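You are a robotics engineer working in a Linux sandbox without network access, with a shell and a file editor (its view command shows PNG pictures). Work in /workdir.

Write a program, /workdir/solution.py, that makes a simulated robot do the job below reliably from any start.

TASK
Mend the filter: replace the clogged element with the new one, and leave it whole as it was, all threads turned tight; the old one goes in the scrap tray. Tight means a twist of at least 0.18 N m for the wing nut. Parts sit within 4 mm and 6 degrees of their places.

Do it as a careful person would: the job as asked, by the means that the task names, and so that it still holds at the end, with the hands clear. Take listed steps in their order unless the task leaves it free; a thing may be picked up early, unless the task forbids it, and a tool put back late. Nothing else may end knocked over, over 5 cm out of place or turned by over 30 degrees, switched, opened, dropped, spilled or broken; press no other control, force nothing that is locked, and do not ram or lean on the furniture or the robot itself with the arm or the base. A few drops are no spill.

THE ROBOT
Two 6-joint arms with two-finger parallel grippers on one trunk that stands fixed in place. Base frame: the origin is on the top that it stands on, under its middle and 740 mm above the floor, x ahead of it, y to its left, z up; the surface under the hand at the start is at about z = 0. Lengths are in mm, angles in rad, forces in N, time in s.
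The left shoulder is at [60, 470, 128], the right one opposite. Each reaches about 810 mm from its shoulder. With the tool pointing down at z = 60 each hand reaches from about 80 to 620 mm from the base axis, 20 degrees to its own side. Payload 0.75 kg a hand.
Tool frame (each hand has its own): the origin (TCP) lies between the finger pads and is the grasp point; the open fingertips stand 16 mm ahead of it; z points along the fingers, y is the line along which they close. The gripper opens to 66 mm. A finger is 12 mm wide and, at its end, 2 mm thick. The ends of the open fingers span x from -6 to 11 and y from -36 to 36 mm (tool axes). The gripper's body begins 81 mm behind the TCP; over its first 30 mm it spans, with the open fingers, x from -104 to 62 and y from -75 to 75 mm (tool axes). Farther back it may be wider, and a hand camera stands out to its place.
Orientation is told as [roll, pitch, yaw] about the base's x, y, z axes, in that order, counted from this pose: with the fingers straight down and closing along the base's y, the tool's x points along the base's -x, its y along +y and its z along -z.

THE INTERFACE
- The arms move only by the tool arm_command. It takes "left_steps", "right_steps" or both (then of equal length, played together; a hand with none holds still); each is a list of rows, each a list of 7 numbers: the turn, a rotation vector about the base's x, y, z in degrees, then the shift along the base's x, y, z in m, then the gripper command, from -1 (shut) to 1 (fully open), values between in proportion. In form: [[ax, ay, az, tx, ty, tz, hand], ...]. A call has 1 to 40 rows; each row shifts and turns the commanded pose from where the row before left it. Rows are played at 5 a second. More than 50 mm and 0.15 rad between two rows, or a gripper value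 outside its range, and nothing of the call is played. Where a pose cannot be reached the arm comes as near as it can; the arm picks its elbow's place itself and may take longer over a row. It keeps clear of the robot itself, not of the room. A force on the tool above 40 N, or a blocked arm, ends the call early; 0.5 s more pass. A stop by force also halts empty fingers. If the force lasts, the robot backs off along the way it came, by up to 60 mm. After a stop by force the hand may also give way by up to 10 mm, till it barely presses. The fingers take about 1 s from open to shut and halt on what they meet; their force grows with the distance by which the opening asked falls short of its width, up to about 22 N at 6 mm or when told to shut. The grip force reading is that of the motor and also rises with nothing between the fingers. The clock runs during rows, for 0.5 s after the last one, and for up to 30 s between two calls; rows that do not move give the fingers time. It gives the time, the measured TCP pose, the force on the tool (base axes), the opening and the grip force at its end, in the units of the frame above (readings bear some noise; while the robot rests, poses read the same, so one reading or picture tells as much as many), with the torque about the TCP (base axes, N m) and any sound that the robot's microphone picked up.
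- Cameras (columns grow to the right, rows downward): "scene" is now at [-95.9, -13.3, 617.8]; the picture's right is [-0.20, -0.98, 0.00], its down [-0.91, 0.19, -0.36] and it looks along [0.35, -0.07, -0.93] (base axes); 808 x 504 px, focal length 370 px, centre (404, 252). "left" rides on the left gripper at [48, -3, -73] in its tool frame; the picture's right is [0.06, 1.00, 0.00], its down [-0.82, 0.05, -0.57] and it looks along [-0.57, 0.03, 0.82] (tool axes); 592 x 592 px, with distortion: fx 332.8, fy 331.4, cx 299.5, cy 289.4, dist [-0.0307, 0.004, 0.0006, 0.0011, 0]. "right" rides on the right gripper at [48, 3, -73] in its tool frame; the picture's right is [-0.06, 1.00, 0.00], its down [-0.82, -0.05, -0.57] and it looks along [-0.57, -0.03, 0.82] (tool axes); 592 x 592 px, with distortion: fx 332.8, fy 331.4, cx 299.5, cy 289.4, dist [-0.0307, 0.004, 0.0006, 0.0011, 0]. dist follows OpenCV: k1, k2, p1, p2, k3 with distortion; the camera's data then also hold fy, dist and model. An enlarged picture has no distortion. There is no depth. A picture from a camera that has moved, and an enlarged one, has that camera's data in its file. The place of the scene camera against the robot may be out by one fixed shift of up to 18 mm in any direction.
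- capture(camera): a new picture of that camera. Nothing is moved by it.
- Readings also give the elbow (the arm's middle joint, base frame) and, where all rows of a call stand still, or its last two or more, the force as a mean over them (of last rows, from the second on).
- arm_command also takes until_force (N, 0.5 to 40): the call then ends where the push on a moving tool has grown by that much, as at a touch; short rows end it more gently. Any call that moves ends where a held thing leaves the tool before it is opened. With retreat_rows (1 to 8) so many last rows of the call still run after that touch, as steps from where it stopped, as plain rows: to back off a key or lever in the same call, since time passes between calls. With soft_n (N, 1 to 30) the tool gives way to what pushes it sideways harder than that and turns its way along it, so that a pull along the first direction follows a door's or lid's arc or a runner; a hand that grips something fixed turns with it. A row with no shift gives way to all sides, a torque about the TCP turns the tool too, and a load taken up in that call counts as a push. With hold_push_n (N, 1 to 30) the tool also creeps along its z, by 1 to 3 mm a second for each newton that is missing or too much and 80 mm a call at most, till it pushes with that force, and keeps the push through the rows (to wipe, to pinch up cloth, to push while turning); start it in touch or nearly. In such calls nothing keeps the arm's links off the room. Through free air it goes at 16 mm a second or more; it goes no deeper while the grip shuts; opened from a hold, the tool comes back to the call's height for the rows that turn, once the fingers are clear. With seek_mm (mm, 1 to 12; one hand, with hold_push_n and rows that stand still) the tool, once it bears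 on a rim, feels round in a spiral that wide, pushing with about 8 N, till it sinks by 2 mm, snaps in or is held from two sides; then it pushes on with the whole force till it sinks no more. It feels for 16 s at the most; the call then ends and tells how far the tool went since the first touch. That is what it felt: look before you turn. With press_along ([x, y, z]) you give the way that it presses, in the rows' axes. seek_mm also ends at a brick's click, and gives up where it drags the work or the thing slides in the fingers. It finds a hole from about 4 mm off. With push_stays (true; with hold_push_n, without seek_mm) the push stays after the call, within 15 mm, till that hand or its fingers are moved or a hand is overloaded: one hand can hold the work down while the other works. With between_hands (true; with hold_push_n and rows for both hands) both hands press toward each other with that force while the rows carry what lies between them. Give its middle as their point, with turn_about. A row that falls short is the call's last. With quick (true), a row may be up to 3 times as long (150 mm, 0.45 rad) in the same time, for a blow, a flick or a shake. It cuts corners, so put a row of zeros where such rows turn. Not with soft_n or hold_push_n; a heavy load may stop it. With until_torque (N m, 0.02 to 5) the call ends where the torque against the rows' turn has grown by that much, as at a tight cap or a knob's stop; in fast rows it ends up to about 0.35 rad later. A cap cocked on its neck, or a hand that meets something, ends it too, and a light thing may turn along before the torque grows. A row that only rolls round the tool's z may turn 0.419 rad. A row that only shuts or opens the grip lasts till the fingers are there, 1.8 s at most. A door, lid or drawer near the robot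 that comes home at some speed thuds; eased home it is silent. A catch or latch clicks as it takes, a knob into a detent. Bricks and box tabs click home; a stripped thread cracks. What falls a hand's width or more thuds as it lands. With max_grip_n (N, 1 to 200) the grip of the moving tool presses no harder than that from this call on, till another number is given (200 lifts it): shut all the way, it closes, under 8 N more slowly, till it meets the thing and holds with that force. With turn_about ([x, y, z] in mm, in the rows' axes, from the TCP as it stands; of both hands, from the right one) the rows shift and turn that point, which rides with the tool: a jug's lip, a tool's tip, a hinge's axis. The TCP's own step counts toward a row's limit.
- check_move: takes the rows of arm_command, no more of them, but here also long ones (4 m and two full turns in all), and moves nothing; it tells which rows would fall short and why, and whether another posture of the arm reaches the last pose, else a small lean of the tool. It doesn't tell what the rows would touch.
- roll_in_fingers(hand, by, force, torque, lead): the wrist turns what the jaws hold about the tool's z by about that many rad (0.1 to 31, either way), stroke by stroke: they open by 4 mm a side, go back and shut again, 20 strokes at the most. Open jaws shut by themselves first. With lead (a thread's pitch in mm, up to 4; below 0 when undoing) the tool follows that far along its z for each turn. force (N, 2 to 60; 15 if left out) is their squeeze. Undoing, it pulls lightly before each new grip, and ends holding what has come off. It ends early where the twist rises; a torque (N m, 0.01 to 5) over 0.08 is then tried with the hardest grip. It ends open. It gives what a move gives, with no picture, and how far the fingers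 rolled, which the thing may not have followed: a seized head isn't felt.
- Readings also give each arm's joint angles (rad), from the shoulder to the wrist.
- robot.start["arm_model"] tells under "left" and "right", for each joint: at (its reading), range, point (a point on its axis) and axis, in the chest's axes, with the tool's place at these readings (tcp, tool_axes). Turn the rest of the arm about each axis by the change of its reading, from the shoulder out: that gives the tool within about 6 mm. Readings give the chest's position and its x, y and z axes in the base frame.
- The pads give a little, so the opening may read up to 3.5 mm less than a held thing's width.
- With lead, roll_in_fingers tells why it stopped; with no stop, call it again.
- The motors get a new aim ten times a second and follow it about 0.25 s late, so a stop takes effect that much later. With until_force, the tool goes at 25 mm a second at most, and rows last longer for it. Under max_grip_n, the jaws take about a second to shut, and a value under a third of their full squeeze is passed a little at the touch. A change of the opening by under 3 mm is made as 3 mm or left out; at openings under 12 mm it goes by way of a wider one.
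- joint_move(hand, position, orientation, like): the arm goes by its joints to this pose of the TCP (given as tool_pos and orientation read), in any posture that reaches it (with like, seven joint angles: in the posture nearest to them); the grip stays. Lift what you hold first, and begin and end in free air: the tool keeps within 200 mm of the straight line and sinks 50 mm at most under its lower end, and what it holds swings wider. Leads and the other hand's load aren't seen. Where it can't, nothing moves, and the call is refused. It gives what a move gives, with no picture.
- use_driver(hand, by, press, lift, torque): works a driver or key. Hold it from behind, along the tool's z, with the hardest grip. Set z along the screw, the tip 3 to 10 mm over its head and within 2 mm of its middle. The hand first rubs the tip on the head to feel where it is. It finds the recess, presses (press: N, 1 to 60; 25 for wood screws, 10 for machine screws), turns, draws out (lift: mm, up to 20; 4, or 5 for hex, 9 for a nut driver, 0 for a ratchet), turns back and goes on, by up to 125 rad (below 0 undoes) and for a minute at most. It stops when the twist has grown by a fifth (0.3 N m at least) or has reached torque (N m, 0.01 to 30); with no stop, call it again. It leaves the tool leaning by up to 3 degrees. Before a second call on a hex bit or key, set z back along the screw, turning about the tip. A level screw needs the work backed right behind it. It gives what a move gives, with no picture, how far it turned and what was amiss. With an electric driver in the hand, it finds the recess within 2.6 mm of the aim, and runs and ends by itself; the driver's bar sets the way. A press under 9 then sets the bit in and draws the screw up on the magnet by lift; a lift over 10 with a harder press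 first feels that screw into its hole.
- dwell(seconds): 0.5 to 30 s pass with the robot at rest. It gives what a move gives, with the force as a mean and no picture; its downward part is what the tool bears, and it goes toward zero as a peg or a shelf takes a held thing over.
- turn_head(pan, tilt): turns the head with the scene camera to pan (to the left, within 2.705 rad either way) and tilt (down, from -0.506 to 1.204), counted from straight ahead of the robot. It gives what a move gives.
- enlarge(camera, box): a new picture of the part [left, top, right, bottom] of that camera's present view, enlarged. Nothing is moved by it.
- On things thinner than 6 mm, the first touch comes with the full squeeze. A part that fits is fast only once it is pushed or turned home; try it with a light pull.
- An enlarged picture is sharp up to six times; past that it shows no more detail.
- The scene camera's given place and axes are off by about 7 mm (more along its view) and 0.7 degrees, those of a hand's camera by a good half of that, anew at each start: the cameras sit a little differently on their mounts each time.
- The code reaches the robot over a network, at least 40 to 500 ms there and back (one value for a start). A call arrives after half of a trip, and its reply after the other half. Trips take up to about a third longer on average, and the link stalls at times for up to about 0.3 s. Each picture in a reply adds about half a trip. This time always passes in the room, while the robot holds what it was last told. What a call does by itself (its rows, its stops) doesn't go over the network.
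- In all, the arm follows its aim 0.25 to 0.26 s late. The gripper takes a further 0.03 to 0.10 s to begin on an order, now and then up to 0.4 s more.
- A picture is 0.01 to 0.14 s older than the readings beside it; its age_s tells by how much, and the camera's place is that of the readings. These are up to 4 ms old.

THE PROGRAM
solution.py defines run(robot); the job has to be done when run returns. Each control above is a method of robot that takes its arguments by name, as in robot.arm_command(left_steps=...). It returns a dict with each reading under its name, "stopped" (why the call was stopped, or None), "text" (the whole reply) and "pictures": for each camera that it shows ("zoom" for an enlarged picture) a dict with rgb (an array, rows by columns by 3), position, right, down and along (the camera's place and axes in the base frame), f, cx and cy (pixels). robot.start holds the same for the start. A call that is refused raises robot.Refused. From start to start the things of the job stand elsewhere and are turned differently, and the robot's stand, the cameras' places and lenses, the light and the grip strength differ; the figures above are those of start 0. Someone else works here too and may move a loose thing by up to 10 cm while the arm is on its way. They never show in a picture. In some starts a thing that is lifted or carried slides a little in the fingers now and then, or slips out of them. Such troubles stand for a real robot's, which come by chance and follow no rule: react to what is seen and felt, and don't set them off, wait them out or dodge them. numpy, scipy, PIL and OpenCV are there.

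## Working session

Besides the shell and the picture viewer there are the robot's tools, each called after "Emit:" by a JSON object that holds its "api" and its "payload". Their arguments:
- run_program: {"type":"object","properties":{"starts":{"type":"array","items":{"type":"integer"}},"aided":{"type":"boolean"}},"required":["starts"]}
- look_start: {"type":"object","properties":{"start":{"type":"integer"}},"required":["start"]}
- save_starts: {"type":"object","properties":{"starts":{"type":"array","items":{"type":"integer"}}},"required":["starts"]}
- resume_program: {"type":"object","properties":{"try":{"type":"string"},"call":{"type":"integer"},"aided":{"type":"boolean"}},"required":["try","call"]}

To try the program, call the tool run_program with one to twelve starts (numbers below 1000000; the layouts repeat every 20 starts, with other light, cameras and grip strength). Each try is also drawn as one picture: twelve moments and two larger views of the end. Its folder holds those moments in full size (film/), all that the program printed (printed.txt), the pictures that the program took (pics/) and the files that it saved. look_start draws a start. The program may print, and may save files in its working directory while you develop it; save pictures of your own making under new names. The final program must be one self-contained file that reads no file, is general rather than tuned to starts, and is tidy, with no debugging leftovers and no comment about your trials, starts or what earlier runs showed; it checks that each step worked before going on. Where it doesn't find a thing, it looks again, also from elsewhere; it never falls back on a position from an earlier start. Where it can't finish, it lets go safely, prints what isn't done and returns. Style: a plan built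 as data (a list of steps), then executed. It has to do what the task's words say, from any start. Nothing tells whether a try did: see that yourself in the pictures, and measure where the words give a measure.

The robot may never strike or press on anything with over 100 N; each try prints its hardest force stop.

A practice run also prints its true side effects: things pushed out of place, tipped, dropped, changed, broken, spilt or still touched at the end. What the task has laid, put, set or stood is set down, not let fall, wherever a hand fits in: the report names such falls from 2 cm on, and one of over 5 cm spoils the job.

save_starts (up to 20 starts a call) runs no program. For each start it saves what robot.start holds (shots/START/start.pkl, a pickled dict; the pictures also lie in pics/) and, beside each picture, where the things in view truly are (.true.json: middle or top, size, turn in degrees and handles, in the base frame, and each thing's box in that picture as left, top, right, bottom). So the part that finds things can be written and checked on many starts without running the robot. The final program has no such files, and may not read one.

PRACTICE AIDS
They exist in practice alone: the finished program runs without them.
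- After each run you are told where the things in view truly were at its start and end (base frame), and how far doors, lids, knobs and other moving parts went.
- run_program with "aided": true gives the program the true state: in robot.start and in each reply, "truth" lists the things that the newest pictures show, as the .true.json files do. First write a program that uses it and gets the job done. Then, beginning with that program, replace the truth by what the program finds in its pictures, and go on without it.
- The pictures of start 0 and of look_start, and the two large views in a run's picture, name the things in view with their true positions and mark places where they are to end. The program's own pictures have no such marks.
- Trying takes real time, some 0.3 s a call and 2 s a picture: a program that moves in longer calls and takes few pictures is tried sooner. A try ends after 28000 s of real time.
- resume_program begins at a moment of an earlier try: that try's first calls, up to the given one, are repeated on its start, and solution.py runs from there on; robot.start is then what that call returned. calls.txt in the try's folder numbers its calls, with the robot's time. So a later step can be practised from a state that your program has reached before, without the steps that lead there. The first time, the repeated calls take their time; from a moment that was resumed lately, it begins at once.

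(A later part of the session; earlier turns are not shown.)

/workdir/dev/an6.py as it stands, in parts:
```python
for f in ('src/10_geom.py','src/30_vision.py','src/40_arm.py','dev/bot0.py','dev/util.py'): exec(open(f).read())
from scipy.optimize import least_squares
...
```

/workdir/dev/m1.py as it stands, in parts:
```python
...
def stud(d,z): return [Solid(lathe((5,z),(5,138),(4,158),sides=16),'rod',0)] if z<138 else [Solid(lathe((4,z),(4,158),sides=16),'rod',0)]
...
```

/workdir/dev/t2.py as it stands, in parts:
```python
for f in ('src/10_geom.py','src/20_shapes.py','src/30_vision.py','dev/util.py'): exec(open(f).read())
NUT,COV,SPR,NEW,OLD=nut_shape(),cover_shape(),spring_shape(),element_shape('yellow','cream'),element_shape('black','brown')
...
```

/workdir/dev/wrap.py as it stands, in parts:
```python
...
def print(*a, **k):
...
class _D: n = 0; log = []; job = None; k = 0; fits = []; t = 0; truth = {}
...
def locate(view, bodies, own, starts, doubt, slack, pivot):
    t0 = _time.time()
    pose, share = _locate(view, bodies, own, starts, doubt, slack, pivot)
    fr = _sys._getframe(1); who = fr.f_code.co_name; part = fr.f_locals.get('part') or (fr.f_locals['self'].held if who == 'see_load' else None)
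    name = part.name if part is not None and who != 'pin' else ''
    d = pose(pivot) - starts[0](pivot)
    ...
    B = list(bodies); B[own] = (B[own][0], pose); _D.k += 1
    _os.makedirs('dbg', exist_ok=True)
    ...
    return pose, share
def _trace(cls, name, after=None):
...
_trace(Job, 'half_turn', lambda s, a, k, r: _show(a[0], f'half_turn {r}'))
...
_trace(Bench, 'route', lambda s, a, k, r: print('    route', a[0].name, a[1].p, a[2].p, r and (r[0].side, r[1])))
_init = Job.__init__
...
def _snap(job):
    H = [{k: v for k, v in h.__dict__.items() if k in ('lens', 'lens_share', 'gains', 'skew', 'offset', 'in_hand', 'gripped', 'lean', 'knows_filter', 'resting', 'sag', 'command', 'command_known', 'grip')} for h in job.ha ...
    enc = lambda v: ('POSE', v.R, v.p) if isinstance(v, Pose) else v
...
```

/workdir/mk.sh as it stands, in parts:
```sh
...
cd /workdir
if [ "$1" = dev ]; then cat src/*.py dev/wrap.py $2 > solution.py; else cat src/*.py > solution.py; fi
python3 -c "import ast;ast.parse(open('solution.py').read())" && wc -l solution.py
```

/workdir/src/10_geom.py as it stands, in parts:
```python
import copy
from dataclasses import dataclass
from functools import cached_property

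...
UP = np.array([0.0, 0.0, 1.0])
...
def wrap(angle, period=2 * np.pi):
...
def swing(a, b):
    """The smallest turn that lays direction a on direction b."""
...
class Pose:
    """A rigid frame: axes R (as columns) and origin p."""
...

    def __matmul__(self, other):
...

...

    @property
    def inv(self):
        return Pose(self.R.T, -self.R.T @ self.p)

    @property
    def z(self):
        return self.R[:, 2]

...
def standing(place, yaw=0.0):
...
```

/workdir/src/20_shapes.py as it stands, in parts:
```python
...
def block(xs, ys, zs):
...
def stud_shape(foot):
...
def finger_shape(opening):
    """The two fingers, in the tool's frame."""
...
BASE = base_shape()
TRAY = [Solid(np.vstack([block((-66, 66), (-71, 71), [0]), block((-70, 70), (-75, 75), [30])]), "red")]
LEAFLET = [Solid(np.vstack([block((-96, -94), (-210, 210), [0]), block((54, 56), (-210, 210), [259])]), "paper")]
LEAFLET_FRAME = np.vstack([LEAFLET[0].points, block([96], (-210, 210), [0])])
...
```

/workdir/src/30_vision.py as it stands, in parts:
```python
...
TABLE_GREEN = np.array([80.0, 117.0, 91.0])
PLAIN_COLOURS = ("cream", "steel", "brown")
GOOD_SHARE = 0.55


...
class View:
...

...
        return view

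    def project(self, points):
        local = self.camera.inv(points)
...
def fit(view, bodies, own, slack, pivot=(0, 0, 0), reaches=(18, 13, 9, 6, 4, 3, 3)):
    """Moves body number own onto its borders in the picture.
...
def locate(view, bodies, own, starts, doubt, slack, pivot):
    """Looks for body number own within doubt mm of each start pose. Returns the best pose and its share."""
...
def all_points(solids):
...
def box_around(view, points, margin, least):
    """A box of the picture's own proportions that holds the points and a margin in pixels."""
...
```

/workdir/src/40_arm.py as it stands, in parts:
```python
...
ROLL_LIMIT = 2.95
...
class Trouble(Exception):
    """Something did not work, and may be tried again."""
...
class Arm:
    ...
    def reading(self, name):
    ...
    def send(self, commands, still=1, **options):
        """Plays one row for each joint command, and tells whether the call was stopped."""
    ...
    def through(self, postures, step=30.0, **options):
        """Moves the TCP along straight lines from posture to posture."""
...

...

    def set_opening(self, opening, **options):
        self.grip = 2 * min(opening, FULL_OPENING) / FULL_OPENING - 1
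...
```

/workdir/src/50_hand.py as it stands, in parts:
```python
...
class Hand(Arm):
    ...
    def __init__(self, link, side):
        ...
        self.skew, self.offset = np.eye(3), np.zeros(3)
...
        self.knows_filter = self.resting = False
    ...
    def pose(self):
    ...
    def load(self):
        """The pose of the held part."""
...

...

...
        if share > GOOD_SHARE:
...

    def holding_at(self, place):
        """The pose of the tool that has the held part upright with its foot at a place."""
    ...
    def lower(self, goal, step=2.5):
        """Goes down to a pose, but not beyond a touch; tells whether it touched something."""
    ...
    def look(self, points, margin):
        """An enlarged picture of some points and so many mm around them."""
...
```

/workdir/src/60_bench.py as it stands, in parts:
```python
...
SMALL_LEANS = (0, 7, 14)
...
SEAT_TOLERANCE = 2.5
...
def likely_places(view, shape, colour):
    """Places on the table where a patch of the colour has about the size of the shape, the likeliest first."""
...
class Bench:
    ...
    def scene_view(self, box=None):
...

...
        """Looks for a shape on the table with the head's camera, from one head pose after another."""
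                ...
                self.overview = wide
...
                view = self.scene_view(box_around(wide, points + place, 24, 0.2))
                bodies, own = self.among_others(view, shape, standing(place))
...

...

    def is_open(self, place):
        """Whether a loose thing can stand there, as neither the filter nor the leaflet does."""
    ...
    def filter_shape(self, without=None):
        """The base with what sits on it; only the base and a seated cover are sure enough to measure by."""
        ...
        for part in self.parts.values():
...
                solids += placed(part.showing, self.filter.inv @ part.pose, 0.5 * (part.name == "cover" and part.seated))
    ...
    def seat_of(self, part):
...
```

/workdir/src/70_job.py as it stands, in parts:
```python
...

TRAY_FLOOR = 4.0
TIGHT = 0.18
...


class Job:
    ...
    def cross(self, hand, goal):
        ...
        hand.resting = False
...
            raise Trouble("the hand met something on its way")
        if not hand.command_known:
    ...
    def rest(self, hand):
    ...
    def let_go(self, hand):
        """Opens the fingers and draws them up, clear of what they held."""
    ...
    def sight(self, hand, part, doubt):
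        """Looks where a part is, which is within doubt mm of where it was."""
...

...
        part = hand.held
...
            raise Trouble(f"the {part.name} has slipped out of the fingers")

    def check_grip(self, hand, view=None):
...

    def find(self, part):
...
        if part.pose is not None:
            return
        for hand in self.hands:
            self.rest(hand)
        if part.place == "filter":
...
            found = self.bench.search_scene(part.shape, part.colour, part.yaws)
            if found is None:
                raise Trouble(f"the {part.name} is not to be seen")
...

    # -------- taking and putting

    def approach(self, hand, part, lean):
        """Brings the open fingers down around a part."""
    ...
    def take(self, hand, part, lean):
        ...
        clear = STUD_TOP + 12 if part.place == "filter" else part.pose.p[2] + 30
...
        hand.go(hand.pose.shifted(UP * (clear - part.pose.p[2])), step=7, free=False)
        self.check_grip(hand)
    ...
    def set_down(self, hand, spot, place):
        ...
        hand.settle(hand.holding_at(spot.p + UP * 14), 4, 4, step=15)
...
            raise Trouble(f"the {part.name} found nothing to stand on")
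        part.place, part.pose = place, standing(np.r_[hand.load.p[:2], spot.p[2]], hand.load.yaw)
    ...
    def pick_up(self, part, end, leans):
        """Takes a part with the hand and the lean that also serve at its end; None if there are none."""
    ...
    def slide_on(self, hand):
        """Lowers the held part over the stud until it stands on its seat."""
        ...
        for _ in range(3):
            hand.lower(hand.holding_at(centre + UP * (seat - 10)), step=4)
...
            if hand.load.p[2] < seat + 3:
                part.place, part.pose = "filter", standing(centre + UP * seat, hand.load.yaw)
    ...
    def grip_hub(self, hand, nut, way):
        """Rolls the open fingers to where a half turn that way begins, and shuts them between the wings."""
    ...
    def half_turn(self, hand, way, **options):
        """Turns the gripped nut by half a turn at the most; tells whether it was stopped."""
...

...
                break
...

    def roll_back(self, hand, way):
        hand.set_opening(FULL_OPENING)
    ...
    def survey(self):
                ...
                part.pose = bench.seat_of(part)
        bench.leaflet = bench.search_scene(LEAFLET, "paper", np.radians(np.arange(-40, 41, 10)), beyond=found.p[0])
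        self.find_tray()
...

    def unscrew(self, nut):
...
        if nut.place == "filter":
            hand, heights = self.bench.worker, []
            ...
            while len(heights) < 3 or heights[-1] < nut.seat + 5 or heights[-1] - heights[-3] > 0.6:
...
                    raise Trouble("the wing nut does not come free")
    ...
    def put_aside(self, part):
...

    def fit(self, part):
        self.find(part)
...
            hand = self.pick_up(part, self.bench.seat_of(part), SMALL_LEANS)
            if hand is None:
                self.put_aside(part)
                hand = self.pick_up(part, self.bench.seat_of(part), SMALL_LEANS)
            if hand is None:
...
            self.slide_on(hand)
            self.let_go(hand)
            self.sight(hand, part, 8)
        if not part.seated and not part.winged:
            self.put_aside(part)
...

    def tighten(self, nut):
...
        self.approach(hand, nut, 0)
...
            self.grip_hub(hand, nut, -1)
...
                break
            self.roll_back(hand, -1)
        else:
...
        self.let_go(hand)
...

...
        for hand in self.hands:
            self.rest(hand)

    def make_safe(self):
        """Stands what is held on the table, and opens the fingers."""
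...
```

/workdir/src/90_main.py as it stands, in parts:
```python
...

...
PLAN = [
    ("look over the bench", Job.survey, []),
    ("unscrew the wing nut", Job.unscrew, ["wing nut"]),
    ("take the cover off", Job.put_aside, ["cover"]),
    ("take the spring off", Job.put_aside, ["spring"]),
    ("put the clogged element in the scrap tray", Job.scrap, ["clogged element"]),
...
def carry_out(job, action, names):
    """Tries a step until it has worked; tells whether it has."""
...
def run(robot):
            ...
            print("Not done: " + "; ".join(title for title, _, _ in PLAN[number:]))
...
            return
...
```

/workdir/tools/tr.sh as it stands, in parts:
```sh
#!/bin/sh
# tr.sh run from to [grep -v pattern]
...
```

```bash
cd /workdir && cp -r src /tmp/src_bak1 && python3 - <<'EOF'
import re
def sub(path, old, new, count=1):
    s = open(path).read()
    assert old in s, (path, old)
    open(path, 'w').write(s.replace(old, new, count))

sub('src/10_geom.py', 'from dataclasses import dataclass\n', 'import copy\nfrom dataclasses import dataclass\n')
sub('src/20_shapes.py', 'block((-96, -93), (-210, 210), [0]), block((-3, 0), (-210, 210), [265])', 'block((-96, -94), (-210, 210), [0]), block((54, 56), (-210, 210), [259])')
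sub('src/30_vision.py', '''    def project(self, points):''', '''    def taken_from(self, camera):
        view = copy.copy(self)
        view.camera = camera
        return view

    def project(self, points):''')

sub('src/40_arm.py', '''    @property
    def joints(self):''', '''    @property
    def twist(self):
        """The torque against a clockwise turn, with the wrist's own friction in it."""
        return float(self.reading("moment")[2])

    @property
    def joints(self):''')

sub('src/50_hand.py', 'self.held, self.in_hand, self.lean = None, None, 0', 'self.held, self.gripped, self.in_hand, self.lean = None, None, None, 0')
sub('src/50_hand.py', '''    def holding_at(self, place):''', '''    def hold(self, part, lean):
        """Takes note that the fingers have shut on a part, which they centre and set square to themselves."""
        grip = self.pose.inv @ part.pose
        self.gripped = self.in_hand = Pose(swing(grip.z, grip.z * [1, 0, 1]) @ grip.R, grip.p * [1, 0, 1])
        self.held, self.lean, part.place = part, lean, "hand"

    def see_load(self, view):
        """Sees how far the held part has slid or tipped between the pads since it was gripped."""
        bodies = [(self.held.shape, self.gripped), (finger_shape(self.opening), Pose())]
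        found, share = locate(view.taken_from(self.lens), bodies, 0, [self.gripped], 8, [3, 1, 3, 1, 3, 3], self.held.middle)
        if share > GOOD_SHARE:
            self.in_hand = found

    def holding_at(self, place):''')

sub('src/30_vision.py', 'PLAIN_COLOURS = ("cream", "steel", "brown")\n', 'PLAIN_COLOURS = ("cream", "steel", "brown")\nGOOD_SHARE = 0.55\n')
sub('src/60_bench.py', 'GOOD_SHARE = 0.55\n', '')
sub('src/60_bench.py', '''    def search_scene(self, shape, colour, yaws, marked=None):''', '''    def search_scene(self, shape, colour, yaws, marked=None, beyond=-np.inf):''')
sub('src/60_bench.py', '''            for place in [place for place in likely_places(wide, marked or shape, colour) if self.is_open(place)][:4]:
''', '''            places = likely_places(wide, marked or shape, colour)
            for place in [place for place in places if place[0] > beyond and self.is_open(place)][:4]:
''')
sub('src/60_bench.py', 'if part.place == "filter" and part is not without:', 'if part.place == "filter" and part.pose is not None and part is not without:')
sub('src/60_bench.py', '''    def is_open(self, place):''', '''    def search_filter(self, part):
        """Looks with the head's camera whether a part sits on the stud."""
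        part.pose = self.seat_of(part)
        view = self.scene_view(box_around(self.scene_view(), self.filter(all_points(BASE + stud_shape(0))), 24, 0.2))
        bodies = [(self.filter_shape(without=part), self.filter), (part.showing, part.pose)]
        base = locate(view, bodies, 0, [self.filter], 15, [8, 8, 4, 0.7, 0.7, 2], UP * 70)[0]
        starts = [standing(part.pose.p + UP * rise, yaw) for yaw in part.yaws for rise in (0, 8)[:1 + part.winged]]
        found, share = locate(view.taken_from(self.filter @ base.inv @ view.camera), bodies, 1, starts, 3,
                              [0.7, 0.7, 3, 1, 1, 15], part.middle)
        part.pose = standing(self.filter.p + UP * found.p[2], found.yaw) if share > GOOD_SHARE else None

    def is_open(self, place):''')

J = 'src/70_job.py'
sub(J, '''TRAY_FLOOR = 4.0
TIGHT = 0.18
''', '''TRAY_FLOOR = 4.0
TIGHT = 0.18
FIRM = 2 * TIGHT
MOST_STROKES = 30
''')
sub(J, '''        if hand.through(postures + [end]) and np.linalg.norm(hand.pose.p - goal.p) > 25:
            raise''', '''        stopped = hand.through(postures + [end])
        self.feel_grip(hand)
        if stopped and np.linalg.norm(hand.pose.p - goal.p) > 25:
            raise''')
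s = open(J).read()
a, b = s.index('    def check_grip('), s.index('    # -------- taking and putting')
s = s[:a] + '''    def feel_grip(self, hand):
        """Makes sure that the fingers still hold their part; lost over the stud, it may have fallen onto that."""
        part = hand.held
        if part and hand.opening < part.width - 6:
            over_stud = np.linalg.norm((hand.load.p - self.bench.filter.p)[:2]) < 20
            hand.held, part.place, part.pose = None, "filter" if over_stud else "table", None
            raise Trouble(f"the {part.name} has slipped out of the fingers")

    def check_grip(self, hand, view=None):
        self.feel_grip(hand)
        hand.see_load(view or hand.look(hand.load(hand.held.envelope), 10))

    def find(self, part):
        """Searches for a part whose place is not known."""
        if part.pose is not None:
            return
        for hand in self.hands:
            self.rest(hand)
        if part.place == "filter":
            self.bench.search_filter(part)
        if part.pose is None:
            found = self.bench.search_scene(part.shape, part.colour, part.yaws)
            if found is None:
                raise Trouble(f"the {part.name} is not to be seen")
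            part.place, part.pose = "table", standing(found.p * [1, 1, 0], found.yaw)

''' + s[b:]
s = s.replace('''        hand.held, hand.lean, hand.in_hand = part, lean, hand.pose.inv @ part.pose
        hand.in_hand.p[1] = 0.0
        part.place = "hand"
''', '''        hand.hold(part, lean)
''')
s = s.replace('''        if not hand.lower(hand.holding_at(spot.p - UP * 14)):
            raise''', '''        touched = hand.lower(hand.holding_at(spot.p - UP * 14))
        self.feel_grip(hand)
        if not touched:
            raise''')
s = s.replace('''            hand.lower(hand.holding_at(centre + UP * (seat - 10)), step=4)
''', '''            hand.lower(hand.holding_at(centre + UP * (seat - 10)), step=4)
            self.feel_grip(hand)
''')
s = s.replace('''np.radians(np.arange(-40, 41, 10)))''', '''np.radians(np.arange(-40, 41, 10)), beyond=found.p[0])''')
s = s.replace('''    def unscrew(self, nut):
        if nut.place''', '''    def unscrew(self, nut):
        self.find(nut)
        if nut.place''')
s = s.replace('if len(heights) > 30:', 'if len(heights) > MOST_STROKES:')
s = s.replace('''    def roll_back(self, hand, way):''', '''    def twist_home(self, hand, friction):
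        """Turns the gripped nut on in small steps until it is firm; tells whether it is."""
        for _ in range(24):
            if hand.twist - friction > FIRM or abs(hand.joints[5]) > ROLL_LIMIT - 0.03 and hand.joints[5] * hand.roll_sign < 0:
                break
            hand.turn_on(-0.05)
        return hand.twist - friction > FIRM

    def roll_back(self, hand, way):''')
a, b = s.index('    def fit(self, part):'), s.index('    def make_safe(self):')
s = s[:a] + '''    def fit(self, part):
        self.find(part)
        if part.place != "filter":
            hand = self.pick_up(part, self.bench.seat_of(part), SMALL_LEANS)
            if hand is None:
                self.put_aside(part)
                hand = self.pick_up(part, self.bench.seat_of(part), SMALL_LEANS)
            if hand is None:
                raise Trouble(f"the {part.name} cannot be brought to the filter")
            self.slide_on(hand)
            self.let_go(hand)
            self.sight(hand, part, 8)
        if not part.seated and not part.winged:
            self.put_aside(part)
            raise Trouble(f"the {part.name} was not down on its seat")

    def tighten(self, nut):
        hand, free_twists = self.bench.worker, [0.15]
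        self.approach(hand, nut, 0)
        for _ in range(MOST_STROKES):
            self.grip_hub(hand, nut, -1)
            if not self.half_turn(hand, -1, rate=0.15, until_torque=TIGHT):
                free_twists.append(hand.twist)
            elif self.twist_home(hand, np.median(free_twists)):
                break
            self.roll_back(hand, -1)
        else:
            raise Trouble("the wing nut does not get tight")
        self.let_go(hand)
        self.sight(hand, nut, 8)
        if nut.pose.p[2] > nut.seat + SEAT_TOLERANCE:
            raise Trouble("the wing nut is stuck above its seat")

    def stand_clear(self):
        for hand in self.hands:
            self.rest(hand)

''' + s[b:]
open(J, 'w').write(s)
sub('src/40_arm.py', '''    def set_opening(self''', '''    def turn_on(self, by):
        """Takes the last joint's command a little farther, whatever holds the joint back."""
        return self.send([self.command + np.eye(6)[5] * by * self.roll_sign], still=3)

    def set_opening(self''')

M = 'src/90_main.py'
sub(M, 'ATTEMPTS = 3', 'ATTEMPTS = 5')
sub(M, '''["wing nut"]),
]''', '''["wing nut"]),
    ("take the hands clear", Job.stand_clear, []),
]''')
sub(M, '''            break
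''', '''            carry_out(job, Job.stand_clear, [])
            return
    print("Done: the filter is mended.")
''')
W = 'dev/wrap.py'
sub(W, "'offset', 'in_hand',", "'offset', 'in_hand', 'gripped',")
sub(W, "part = fr.f_locals.get('part')\n", "part = fr.f_locals.get('part') or (fr.f_locals['self'].held if who == 'see_load' else None)\n")
sub(W, "_trace(Bench, 'route'", "_trace(Hand, 'turn_on', lambda s, a, k, r: print(f'    [{_D.n}] turn_on J6 {s.joints[5]:.3f} M {s.twist} o {s.opening}'))\n_trace(Job, 'twist_home', lambda s, a, k, r: print(f'! twist_home {r} M {a[0].twist} friction {a[1]:.2f}'))\n_trace(Bench, 'route'")
EOF
sh mk.sh dev
```

```text
1497 solution.py
```

Emit:
{"api": "run_program", "payload": {"starts": [0,2,4,5,6,8,9,10,12,13,14,19], "aided": true}}

```text
start 0: the program ran to its end; ended at 226 s after 169 calls; force stops 0; side effects: df cover is still touched; picture: runs/017_start0/film.png
truly, at the start (base frame, mm): new element middle [42.0, -318.0, 33.0], turned 135.0 degrees; filter cover middle [150.0, -100.0, 110.0], turned -90.0 degrees; wing nut middle [150.0, -100.0, 156.0], turned -90.0 degrees; scrap tray top [150.0, 170.0, 4.0], turned -90.0 degrees; diesel filter leaflet middle [363.0, -208.0, 133.0], turned -81.0 degrees; spray can middle [460.0, 460.0, 100.0], turned -90.0 degrees; fuel filter box middle [470.0, -555.0, 45.0], turned -93.0 degrees
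truly, at the end (base frame, mm): new element middle [42.0, -318.0, 33.0], turned 135.0 degrees; filter cover middle [150.0, -99.0, 202.0], turned -91.0 degrees; wing nut middle [158.0, -261.0, 12.0], turned 92.0 degrees; clogged element middle [150.0, -100.0, 73.0], turned -90.0 degrees; scrap tray top [150.0, 170.0, 4.0], turned -90.0 degrees; diesel filter leaflet middle [363.0, -208.0, 133.0], turned -81.0 degrees; scrap tray middle [150.0, 170.0, 15.0], turned -90.0 degrees; spray can middle [460.0, 460.0, 100.0], turned -90.0 degrees
[106]   the fingers did not shut on the wing nut
[169]   there is no free place for the cover
[169]   there is no free place for the cover
[169]   there is no free place for the cover
[169]   there is no free place for the cover
[169]   there is no free place for the cover
[169] Not done: take the cover off; take the spring off; put the clogged element in the scrap tray; fit the new element; put the spring back; put the cover back; put the wing nut on; tighten the wing nut; take the hands clear
[169]   there is no free place for the cover
[169]   there is no free place for the cover
[169]   there is no free place for the cover
[169]   there is no free place for the cover
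[169]   there is no free place for the cover
[169] END calls 169 sim 225.8 real 192 cpu 9

start 2: the program ran to its end; ended at 186 s after 133 calls; force stops 0; side effects: none; picture: runs/017_start2/film.png
truly, at the start (base frame, mm): new element middle [194.0, -181.0, 33.0], turned -36.0 degrees; filter cover middle [250.0, 100.0, 110.0], turned -90.0 degrees; wing nut middle [250.0, 100.0, 156.0], turned -90.0 degrees; scrap tray top [250.0, 370.0, 4.0], turned -90.0 degrees; scrap tray middle [250.0, 370.0, 15.0], turned -90.0 degrees; fuel filter box middle [560.0, -450.0, 45.0], turned -85.0 degrees; fuel filter box middle [570.0, -355.0, 45.0], turned -93.0 degrees; diesel filter leaflet middle [452.0, 42.0, 133.0], turned -80.0 degrees
truly, at the end (base frame, mm): new element middle [194.0, -181.0, 33.0], turned -36.0 degrees; filter cover middle [250.0, 100.0, 110.0], turned -90.0 degrees; wing nut middle [145.0, 213.0, 12.0], turned -43.0 degrees; scrap tray top [250.0, 370.0, 4.0], turned -90.0 degrees; scrap tray middle [250.0, 370.0, 15.0], turned -90.0 degrees
[130]   the wing nut is not where it was
[133]   the wing nut is out of reach
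[133]   the wing nut is out of reach
[133]   the wing nut is out of reach
[133]   the wing nut is out of reach
[133] Not done: unscrew the wing nut; take the cover off; take the spring off; put the clogged element in the scrap tray; fit the new element; put the spring back; put the cover back; put the wing nut on; tighten the wing nut; take the hands clear
[133] END calls 133 sim 185.8 real 158 cpu 8

start 4: the program ran to its end; ended at 664 s after 356 calls; force stops 5, the hardest at 53 N; side effects: none; picture: runs/017_start4/film.png
truly, at the start (base frame, mm): new element middle [105.0, -48.0, 33.0], turned 96.0 degrees; filter cover middle [250.0, 0.0, 110.0], turned -90.0 degrees; wing nut middle [250.0, 0.0, 156.0], turned -90.0 degrees; scrap tray top [250.0, 270.0, 4.0], turned -90.0 degrees; scrap tray middle [250.0, 270.0, 15.0], turned -90.0 degrees; fuel filter box middle [570.0, -455.0, 45.0], turned -93.0 degrees; fuel filter box middle [560.0, -550.0, 45.0], turned -85.0 degrees; diesel filter leaflet middle [468.0, -83.0, 133.0], turned -102.0 degrees
truly, at the end (base frame, mm): new element middle [251.0, 0.0, 73.0], turned 108.0 degrees; hold-down spring middle [193.0, -261.0, 15.0], turned 9.0 degrees; filter cover middle [126.0, -175.0, 34.0], turned -86.0 degrees; wing nut middle [251.0, -155.0, 12.0], turned -94.0 degrees; clogged element middle [251.0, 267.0, 37.0], turned -76.0 degrees; scrap tray top [250.0, 270.0, 4.0], turned -90.0 degrees; scrap tray middle [250.0, 270.0, 15.0], turned -90.0 degrees
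[204]   the new element is not where it was
[248]   the hand met something on its way
[276]   the hand met something on its way
[277]   the hand met something on its way
[303]   the hand met something on its way
[343]   the hand met something on its way
[343] Not done: put the spring back; put the cover back; put the wing nut on; tighten the wing nut; take the hands clear
[344]   the hand met something on its way
[345]   the hand met something on its way
[355]   the spring is not where it was
[356] END calls 356 sim 663.6 real 548 cpu 17

start 5: the program ran to its end; ended at 940 s after 478 calls; force stops 0; side effects: none; picture: runs/017_start5/film.png
truly, at the start (base frame, mm): new element middle [166.0, -89.0, 33.0], turned -88.0 degrees; filter cover middle [250.0, 0.0, 110.0], turned -90.0 degrees; wing nut middle [250.0, 0.0, 156.0], turned -90.0 degrees; scrap tray top [250.0, 270.0, 4.0], turned -90.0 degrees; diesel filter leaflet middle [415.0, -36.0, 133.0], turned -88.0 degrees; scrap tray middle [250.0, 270.0, 15.0], turned -90.0 degrees
truly, at the end (base frame, mm): filter cover middle [249.0, 1.0, 110.0], turned -90.0 degrees; wing nut middle [250.0, 0.0, 156.0], turned -122.0 degrees; clogged element middle [251.0, 268.0, 37.0], turned -60.0 degrees; scrap tray top [250.0, 270.0, 4.0], turned -90.0 degrees; scrap tray middle [250.0, 270.0, 15.0], turned -90.0 degrees
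[331]   the wing nut is not where it was
[343]   the wing nut is not where it was
[352]   the wing nut is not where it was
[473] ! twist_home True M 0.49 friction 0.11
[478] Done: the filter is mended.
[478] END calls 478 sim 940.2 real 749 cpu 22

start 6: the program ran to its end; ended at 614 s after 407 calls; force stops 0; side effects: none; picture: runs/017_start6/film.png
truly, at the start (base frame, mm): new element middle [357.0, -138.0, 33.0], turned 122.0 degrees; filter cover middle [250.0, 50.0, 110.0], turned -90.0 degrees; wing nut middle [250.0, 50.0, 156.0], turned -90.0 degrees; scrap tray top [250.0, 320.0, 4.0], turned -90.0 degrees; scrap tray middle [250.0, 320.0, 15.0], turned -90.0 degrees; diesel filter leaflet middle [514.0, 73.0, 133.0], turned -89.0 degrees; fuel filter box middle [560.0, -500.0, 45.0], turned -85.0 degrees; fuel filter box middle [570.0, -405.0, 45.0], turned -93.0 degrees
truly, at the end (base frame, mm): filter cover middle [251.0, 50.0, 110.0], turned -89.0 degrees; wing nut middle [250.0, 50.0, 156.0], turned 66.0 degrees; clogged element middle [250.0, 321.0, 37.0], turned -59.0 degrees; scrap tray top [250.0, 320.0, 4.0], turned -90.0 degrees; scrap tray middle [250.0, 320.0, 15.0], turned -90.0 degrees
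[402] ! twist_home True M 0.5 friction 0.11
[407] Done: the filter is mended.
[407] END calls 407 sim 614.1 real 540 cpu 19

start 8: the program ran to its end; ended at 621 s after 413 calls; force stops 0; side effects: none; picture: runs/017_start8/film.png
truly, at the start (base frame, mm): new element middle [324.0, -44.0, 33.0], turned 72.0 degrees; filter cover middle [300.0, 100.0, 110.0], turned -90.0 degrees; wing nut middle [300.0, 100.0, 156.0], turned -90.0 degrees; scrap tray top [300.0, 370.0, 4.0], turned -90.0 degrees; scrap tray middle [300.0, 370.0, 15.0], turned -90.0 degrees; fuel filter box middle [610.0, -450.0, 45.0], turned -85.0 degrees; fuel filter box middle [620.0, -355.0, 45.0], turned -93.0 degrees; diesel filter leaflet middle [536.0, 14.0, 133.0], turned -98.0 degrees
truly, at the end (base frame, mm): filter cover middle [300.0, 101.0, 110.0], turned -90.0 degrees; wing nut middle [300.0, 100.0, 156.0], turned 20.0 degrees; clogged element middle [302.0, 369.0, 37.0], turned -45.0 degrees; scrap tray top [300.0, 370.0, 4.0], turned -90.0 degrees; scrap tray middle [300.0, 370.0, 15.0], turned -90.0 degrees
[398] ! twist_home False M 0.12 friction 0.13
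[408] ! twist_home True M 1.26 friction 0.13
[413] Done: the filter is mended.
[413] END calls 413 sim 620.8 real 550 cpu 18

start 9: the program ran to its end; ended at 167 s after 121 calls; force stops 0; side effects: none; picture: runs/017_start9/film.png
truly, at the start (base frame, mm): new element middle [343.0, -67.0, 33.0], turned 56.0 degrees; filter cover middle [250.0, 0.0, 110.0], turned -90.0 degrees; wing nut middle [250.0, 0.0, 156.0], turned -90.0 degrees; scrap tray top [250.0, 270.0, 4.0], turned -90.0 degrees; scrap tray middle [250.0, 270.0, 15.0], turned -90.0 degrees; diesel filter leaflet middle [500.0, -21.0, 133.0], turned -89.0 degrees; fuel filter box middle [570.0, -455.0, 45.0], turned -93.0 degrees; fuel filter box middle [560.0, -550.0, 45.0], turned -85.0 degrees
truly, at the end (base frame, mm): new element middle [343.0, -67.0, 33.0], turned 56.0 degrees; filter cover middle [250.0, 0.0, 110.0], turned -90.0 degrees; wing nut middle [250.0, 0.0, 163.0], turned -95.0 degrees; scrap tray top [250.0, 270.0, 4.0], turned -90.0 degrees; scrap tray middle [250.0, 270.0, 15.0], turned -90.0 degrees
[107]   the wing nut has slipped out of the fingers
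[118]   the wing nut is not to be seen
[121]   the wing nut is out of reach
[121]   the wing nut is out of reach
[121]   the wing nut is out of reach
[121] Not done: unscrew the wing nut; take the cover off; take the spring off; put the clogged element in the scrap tray; fit the new element; put the spring back; put the cover back; put the wing nut on; tighten the wing nut; take the hands clear
[121] END calls 121 sim 166.8 real 139 cpu 7

start 10: the program ran to its end; ended at 609 s after 381 calls; force stops 0; side effects: none; picture: runs/017_start10/film.png
truly, at the start (base frame, mm): new element middle [274.0, -215.0, 33.0], turned 24.0 degrees; filter cover middle [250.0, -50.0, 110.0], turned -90.0 degrees; wing nut middle [250.0, -50.0, 156.0], turned -90.0 degrees; scrap tray top [250.0, 220.0, 4.0], turned -90.0 degrees; diesel filter leaflet middle [464.0, 16.0, 133.0], turned -86.0 degrees; scrap tray middle [250.0, 220.0, 15.0], turned -90.0 degrees
truly, at the end (base frame, mm): new element middle [250.0, -50.0, 73.0], turned 25.0 degrees; filter cover middle [250.0, -50.0, 110.0], turned -91.0 degrees; wing nut middle [250.0, -50.0, 156.0], turned 55.0 degrees; clogged element middle [255.0, 218.0, 37.0], turned -78.0 degrees; scrap tray top [250.0, 220.0, 4.0], turned -90.0 degrees; scrap tray middle [250.0, 220.0, 15.0], turned -90.0 degrees; spray can middle [560.0, 510.0, 100.0], turned -90.0 degrees
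[133]   the cover has slipped out of the fingers
[376] ! twist_home True M 0.48 friction 0.11
[381] Done: the filter is mended.
[381] END calls 381 sim 608.5 real 535 cpu 21

start 12: the program ran to its end; ended at 501 s after 344 calls; force stops 0; side effects: none; picture: runs/017_start12/film.png
truly, at the start (base frame, mm): new element middle [46.0, -91.0, 33.0], turned -7.0 degrees; filter cover middle [200.0, 0.0, 110.0], turned -90.0 degrees; wing nut middle [200.0, 0.0, 156.0], turned -90.0 degrees; scrap tray top [200.0, 270.0, 4.0], turned -90.0 degrees; scrap tray middle [200.0, 270.0, 15.0], turned -90.0 degrees; fuel filter box middle [520.0, -455.0, 45.0], turned -93.0 degrees; fuel filter box middle [510.0, -550.0, 45.0], turned -85.0 degrees; diesel filter leaflet middle [429.0, -109.0, 133.0], turned -81.0 degrees
truly, at the end (base frame, mm): filter cover middle [199.0, 1.0, 110.0], turned -90.0 degrees; wing nut middle [31.0, -130.0, 8.0], turned 27.0 degrees; clogged element middle [200.0, 271.0, 37.0], turned -75.0 degrees; scrap tray top [200.0, 270.0, 4.0], turned -90.0 degrees; scrap tray middle [200.0, 270.0, 15.0], turned -90.0 degrees; spray can middle [510.0, 560.0, 100.0], turned -90.0 degrees; fuel filter box middle [520.0, -455.0, 45.0], turned -93.0 degrees; fuel filter box middle [510.0, -550.0, 45.0], turned -85.0 degrees
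[335]   the wing nut has slipped out of the fingers
[344]   the wing nut is out of reach
[344]   the wing nut is out of reach
[344]   the wing nut is out of reach
[344]   the wing nut is out of reach
[344] Not done: put the wing nut on; tighten the wing nut; take the hands clear
[344] END calls 344 sim 500.4 real 470 cpu 17

start 13: the program ran to its end; ended at 270 s after 174 calls; force stops 0; side effects: none; picture: runs/017_start13/film.png
truly, at the start (base frame, mm): new element middle [160.0, -169.0, 33.0], turned -84.0 degrees; filter cover middle [300.0, -100.0, 110.0], turned -90.0 degrees; wing nut middle [300.0, -100.0, 156.0], turned -90.0 degrees; scrap tray top [300.0, 170.0, 4.0], turned -90.0 degrees; diesel filter leaflet middle [524.0, -84.0, 133.0], turned -101.0 degrees; spray can middle [610.0, 460.0, 100.0], turned -90.0 degrees; scrap tray middle [300.0, 170.0, 15.0], turned -90.0 degrees
truly, at the end (base frame, mm): new element middle [160.0, -169.0, 33.0], turned -84.0 degrees; hold-down spring middle [319.0, -349.0, 8.0], turned -119.0 degrees; filter cover middle [156.0, -45.0, 34.0], turned -59.0 degrees; wing nut middle [257.0, -247.0, 12.0], turned 75.0 degrees; clogged element middle [300.0, -100.0, 73.0], turned -90.0 degrees; scrap tray top [300.0, 170.0, 4.0], turned -90.0 degrees; scrap tray middle [300.0, 170.0, 15.0], turned -90.0 degrees
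[173]   the clogged element is out of reach
[173]   the clogged element is out of reach
[173]   the clogged element is out of reach
[173]   the clogged element is out of reach
[173]   the clogged element is out of reach
[173] Not done: put the clogged element in the scrap tray; fit the new element; put the spring back; put the cover back; put the wing nut on; tighten the wing nut; take the hands clear
[174] END calls 174 sim 270.2 real 230 cpu 18

start 14: the program ran to its end; ended at 627 s after 404 calls; force stops 0; side effects: none; picture: runs/017_start14/film.png
truly, at the start (base frame, mm): new element middle [266.0, -226.0, 33.0], turned 0.0 degrees; filter cover middle [350.0, -50.0, 110.0], turned -90.0 degrees; wing nut middle [350.0, -50.0, 156.0], turned -90.0 degrees; scrap tray top [350.0, 220.0, 4.0], turned -90.0 degrees; scrap tray middle [350.0, 220.0, 15.0], turned -90.0 degrees; diesel filter leaflet middle [593.0, 45.0, 133.0], turned -87.0 degrees
truly, at the end (base frame, mm): filter cover middle [349.0, -50.0, 110.0], turned -90.0 degrees; wing nut middle [350.0, -50.0, 156.0], turned -40.0 degrees; clogged element middle [353.0, 218.0, 37.0], turned -76.0 degrees; scrap tray top [350.0, 220.0, 4.0], turned -90.0 degrees; scrap tray middle [350.0, 220.0, 15.0], turned -90.0 degrees
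[283]   the wing nut is not where it was
[399] ! twist_home True M 1.13 friction 0.12
[404] Done: the filter is mended.
[404] END calls 404 sim 626.9 real 558 cpu 21

start 19: the program ran to its end; ended at 160 s after 111 calls; force stops 0; side effects: none; picture: runs/017_start19/film.png
truly, at the start (base frame, mm): new element middle [154.0, -323.0, 33.0], turned -74.0 degrees; filter cover middle [200.0, 0.0, 110.0], turned -90.0 degrees; wing nut middle [200.0, 0.0, 156.0], turned -90.0 degrees; scrap tray top [200.0, 270.0, 4.0], turned -90.0 degrees; diesel filter leaflet middle [455.0, -123.0, 133.0], turned -90.0 degrees; scrap tray middle [200.0, 270.0, 15.0], turned -90.0 degrees
truly, at the end (base frame, mm): new element middle [154.0, -323.0, 33.0], turned -74.0 degrees; filter cover middle [200.0, 0.0, 110.0], turned -90.0 degrees; wing nut middle [189.0, -192.0, 8.0], turned 85.0 degrees; scrap tray top [200.0, 270.0, 4.0], turned -90.0 degrees; scrap tray middle [200.0, 270.0, 15.0], turned -90.0 degrees; spray can middle [510.0, 560.0, 100.0], turned -90.0 degrees; fuel filter box middle [520.0, -455.0, 45.0], turned -93.0 degrees; fuel filter box middle [510.0, -550.0, 45.0], turned -85.0 degrees
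[103]   the wing nut has slipped out of the fingers
[111]   the wing nut is out of reach
[111]   the wing nut is out of reach
[111]   the wing nut is out of reach
[111]   the wing nut is out of reach
[111] Not done: unscrew the wing nut; take the cover off; take the spring off; put the clogged element in the scrap tray; fit the new element; put the spring back; put the cover back; put the wing nut on; tighten the wing nut; take the hands clear
[111] END calls 111 sim 159.6 real 138 cpu 7
```

```bash
cd /workdir && for s in 9 19 12; do echo "== $s"; grep -n "left the tool" runs/017_start$s/trace.txt | cut -c1-260; done; echo; sh tools/tr.sh 017_start9 92 121; echo ======; sh tools/tr.sh 017_start19 94 111
```

```text
== 9
109:    [107] STOP stopped in row 3 (right hand): the held thing left the tool; the commanded pose is now the measured one | [] [231.2, -24.2, 204.0] [-1.0, -1.4, -0.4] [-0.02, -0.04, -0.05]
== 19
== 12
341:    [335] STOP stopped in row 5 (right hand): the held thing left the tool; the commanded pose is now the measured one | [] [207.9, -137.5, 165.4] [-0.5, -0.1, 0.2] [-0.02, 0.03, -0.02]

 [93] 128s pin share 0.81 moved [0.3 0.5 0.3] at [244.8 -15. 0.3] tilt [ 0. -0.1] yaw 1 
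 [93] 128s sight wing nut share 0.63 moved [-0. 0.3 0.2] at [244.2 -15.3 150.6] tilt [1.4 0.2] yaw 175 TRUE[93] [250.0, 0.0] z[151.0, 174.0] yaw85.0 tilt0
 [93] 128s settle miss [-0.5 -0.8 0.4] r at [244. -16.3 169.5] yaw -94 J6 2.89 o 66.0 F [-1.8 -4.6 -1.6] M [0.07, 0.01, 0.04] off [ -4.6 -13.5 -1.5]
 [94] 131s opening r at [244.7 -16.9 169.5] yaw -94 J6 2.89 o 16.8 F [-1.6 -3.8 -1. ] M [0.0, -0.09, 0.01] off [ -4.6 -13.5 -1.5]
 [95] 133s half_turn False r at [244.6 -15.9 170.1] yaw 86 J6 -0.25 o 16.8 F [-1.2 -2.5 -2.6] M [0.05, -0.02, -0.1] off [ -4.6 -13.5 -1.5]
 [96] 135s opening r at [243.5 -18. 170.1] yaw 86 J6 -0.26 o 66.0 F [-2.9 -7.8 -2. ] M [0.03, 0.05, -0.08] off [ -4.6 -13.5 -1.5]
 route wing nut [244.5 -15.5 150.6] [244.5 -15.5 150.6] ('right', 0)
 [98] 144s cross miss [-0.6 0.8 -2.3] r at [243.9 -14.7 210.7] yaw 85 J6 -0.23 o 66.0 F [ -4.4 -10.2 -6. ] M [-0.01, -0.05, -0.06] off [ -4.6 -13.5 -1.5]
 [99] 144s pin share 0.90 moved [-0.7 -1.6 0.4] at [243.3 -17.3 0.4] tilt [0.4 0.1] yaw 1 
 [99] 144s sight wing nut share 0.68 moved [-0. -0.1 1.6] at [244.5 -15.7 152.1] tilt [0.1 0.4] yaw -5 TRUE[99] [250.0, 0.0] z[152.0, 175.0] yaw-95.0 tilt0
 [100] 145s settle miss [ 0.6 -0.6 -1.6] r at [245.2 -16.1 200.6] yaw 86 J6 -0.26 o 66.0 F [ 4.5 12.4 3.6] M [-0.05, 0.01, -0.01] off [ -4.9 -12.2 -1.9]
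 [101] 145s pin share 0.89 moved [-0. 0.1 -0.1] at [244.4 -15.4 -0.1] tilt [ 0.1 -0. ] yaw 1 
 [101] 145s sight wing nut share 0.73 moved [-0. -0.3 0.1] at [244.7 -16. 152.3] tilt [-0.8 0.5] yaw 175 TRUE[101] [250.0, 0.0] z[152.0, 175.0] yaw-95.0 tilt0
 [102] 147s settle miss [-0.4 0.1 -0.5] r at [244.1 -15.4 170.2] yaw 85 J6 -0.25 o 66.0 F [ 5.1 12.2 2. ] M [-0.04, 0.06, 0.07] off [ -5.1 -12.3 -1.9]
 [103] 147s pin share 0.81 moved [-0.2 -0.1 -1. ] at [244.3 -15.7 -1. ] tilt [0. 0.1] yaw 0 
 [103] 147s sight wing nut share 0.60 moved [-0.1 -0.5 -0.4] at [244.7 -15.8 151.8] tilt [-1.2 -0.9] yaw 175 TRUE[103] [250.0, 0.0] z[152.0, 175.0] yaw-95.0 tilt0
 [103] 147s settle miss [-0.3 -0. 0.9] r at [244.3 -15.5 171.2] yaw 85 J6 -0.25 o 66.0 F [ 5.1 12.2 2. ] M [-0.04, 0.06, 0.07] off [ -4.9 -12.4 -0.9]
 [104] 149s opening r at [244.1 -16. 171.3] yaw 85 J6 -0.25 o 16.8 F [ 5.8 10.1 2. ] M [-0.04, 0.1, 0.05] off [ -4.9 -12.4 -0.9]
 [106] 150s see_load wing nut share 0.65 moved [-1.3 -0.2 4.9] at [-2. -0.6 24.4] tilt [0.6 1.8] yaw 90 TRUE[106] [250.0, 0.0] z[152.0, 175.0] yaw-95.0 tilt0
 route wing nut [ 160. -140. 0.] [244.5 -15.5 144. ] ('right', 0)
 [107] STOP row 3 (right hand): the held thing left the tool; the commanded pose is now the measured one | [] [231.2, -24.2, 204.0] [-1.0, -1.4, -0.4] [-0.02, -0.04, -0.05]
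 the wing nut has slipped out of the fingers
 [108] 154s opening r at [226.3 -36.5 203.2] yaw 81 J6 -0.16 o 66.0 F [-0.9 -0.6 0.1] M [-0.05, -0.05, -0.01] off [ -4.9 -12.4 -0.9]
 [111] 161s cross miss [-6.9 0.8 4.2] r at [ 198.2 -444. 353.3] yaw 1 J6 0.29 o 66.0 F [ 0.2 1.4 -2.8] M [0.05, -0.01, -0.04] off [ -4.9 -12.4 -0.9]
 [115] 163s search_scene share 0.00 moved [-3.7 8.5 -2.2] at [343.3 1.4 -2.2] tilt [0. 0.] yaw 150 
 [118] 165s search_scene share 0.42 moved [ 0.6 -6. 1.5] at [274.3 56.5 1.5] tilt [-0.1 0. ] yaw 12 
 the wing nut is not to be seen
 [121] 167s search_scene share 0.73 moved [-0.8 7.6 -0.1] at [350. -10.7 -0.1] tilt [0. 0.] yaw 168 
 route wing nut [350. -10.7 -0. ] [350. -10.7 -0. ] None
 the wing nut is out of reach
 route wing nut [350. -10.7 -0. ] [350. -10.7 -0. ] None
 the wing nut is out of reach
 route wing nut [350. -10.7 -0. ] [350. -10.7 -0. ] None
 the wing nut is out of reach
Not done: unscrew the wing nut; take the cover off; take the spring off; put the clogged element in the scrap tray; fit the new element; put the spring back; put the cover back; put the wing nut on; tighten the
=== STEP 10 at call 121, t=166.8
END calls 121 sim 166.8 real 139 cpu 7
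======
 [94] 140s cross miss [-0.8 0.1 -0.1] r at [215.6 -7.7 212.9] yaw 85 J6 -0.15 o 66.0 F [-2.9 -7.6 -3.1] M [0.07, -0.08, -0.02] off [ 22.9 -15.4 -1.4]
 [95] 140s pin share 0.92 moved [2.2 0.8 0.7] at [219.9 -6. 0.7] tilt [-1.1 -0.8] yaw -0 
 [95] 140s sight wing nut share 0.70 moved [-0.1 0.3 1.6] at [216.1 -7.5 151. ] tilt [ 1.1 -0.1] yaw -5 TRUE[95] [200.0, 0.0] z[152.0, 175.0] yaw-95.0 tilt0
 [96] 142s settle miss [-0.2 -0.6 -0.1] r at [216.3 -8.4 200.9] yaw 85 J6 -0.14 o 66.0 F [ 3.7 10.5 2.7] M [-0.11, 0.04, 0.06] off [ 23.5 -14.2 -2.1]
 [97] 142s pin share 0.88 moved [-0.2 0.2 0. ] at [216.3 -7.6 0. ] tilt [-0. -0.1] yaw -0 
 [97] 142s sight wing nut share 0.73 moved [-0.1 0.4 0.1] at [216.1 -7.5 151. ] tilt [1.1 0.4] yaw 175 TRUE[97] [200.0, 0.0] z[152.0, 175.0] yaw-95.0 tilt0
 [98] 144s settle miss [-0.3 -0.6 -0.8] r at [216.2 -8.4 168.8] yaw 85 J6 -0.14 o 66.0 F [2.4 9.7 0.4] M [-0.05, 0.04, 0.03] off [ 23.7 -14.2 -2.1]
 [99] 144s pin share 0.84 moved [-0.3 0.1 -0.5] at [216.1 -7.7 -0.5] tilt [ 0. -0.] yaw -0 
 [99] 144s sight wing nut share 0.52 moved [ 0.1 0.9 -0.9] at [216.3 -6.8 150.1] tilt [ 0.9 -0.7] yaw -5 TRUE[99] [200.0, 0.0] z[152.0, 175.0] yaw-95.0 tilt0
 [99] 144s settle miss [-0. -0.6 0.6] r at [216.4 -8.4 169.3] yaw 85 J6 -0.14 o 66.0 F [2.4 9.7 0.4] M [-0.05, 0.04, 0.03] off [ 23.9 -14.2 -1.6]
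 [100] 146s opening r at [216.5 -8.5 169.4] yaw 85 J6 -0.14 o 16.8 F [3.2 8.6 0.4] M [-0.08, 0.03, 0.07] off [ 23.9 -14.2 -1.6]
 [102] 147s see_load wing nut share 0.59 moved [-1.1 0.1 0.2] at [-2.2 0.3 19.5] tilt [ 1.7 -1. ] yaw -90 TRUE[102] [200.0, 0.0] z[152.0, 175.0] yaw-95.0 tilt0
 route wing nut [ 220. -160. 0.] [216.5 -7.8 144. ] ('right', 7)
 the wing nut has slipped out of the fingers
 [104] 152s opening r at [ 220.5 -160. 98.6] yaw 90 J6 -0.37 o 66.0 F [0.7 0.7 1.1] M [-0.04, 0.09, -0.04] off [ 23.9 -14.2 -1.6]
 [106] 158s cross miss [-1.7 2.7 1.1] r at [ 232.1 -443.9 349.5] yaw 0 J6 0.30 o 66.0 F [-2. 1.2 -5.2] M [0.02, -0.08, -0.09] off [ 23.9 -14.2 -1.6]
 [108] 158s search_scene share 0.26 moved [ -0.1 -19.3 5.2] at [ 202. -215.6 5.2] tilt [-0. 0.1] yaw 168 
 [111] 160s search_scene share 0.65 moved [8.4 5.8 3.7] at [235.2 -78.4 3.7] tilt [-0.1 -0. ] yaw 162 
 route wing nut [235.2 -78.4 0. ] [235.2 -78.4 0. ] None
 the wing nut is out of reach
 route wing nut [235.2 -78.4 0. ] [235.2 -78.4 0. ] None
 the wing nut is out of reach
 route wing nut [235.2 -78.4 0. ] [235.2 -78.4 0. ] None
 the wing nut is out of reach
 route wing nut [235.2 -78.4 0. ] [235.2 -78.4 0. ] None
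 the wing nut is out of reach
Not done: unscrew the wing nut; take the cover off; take the spring off; put the clogged element in the scrap tray; fit the new element; put the spring back; put the cover back; put the wing nut on; tighten the
=== STEP 10 at call 111, t=159.6
END calls 111 sim 159.6 real 138 cpu 7
```

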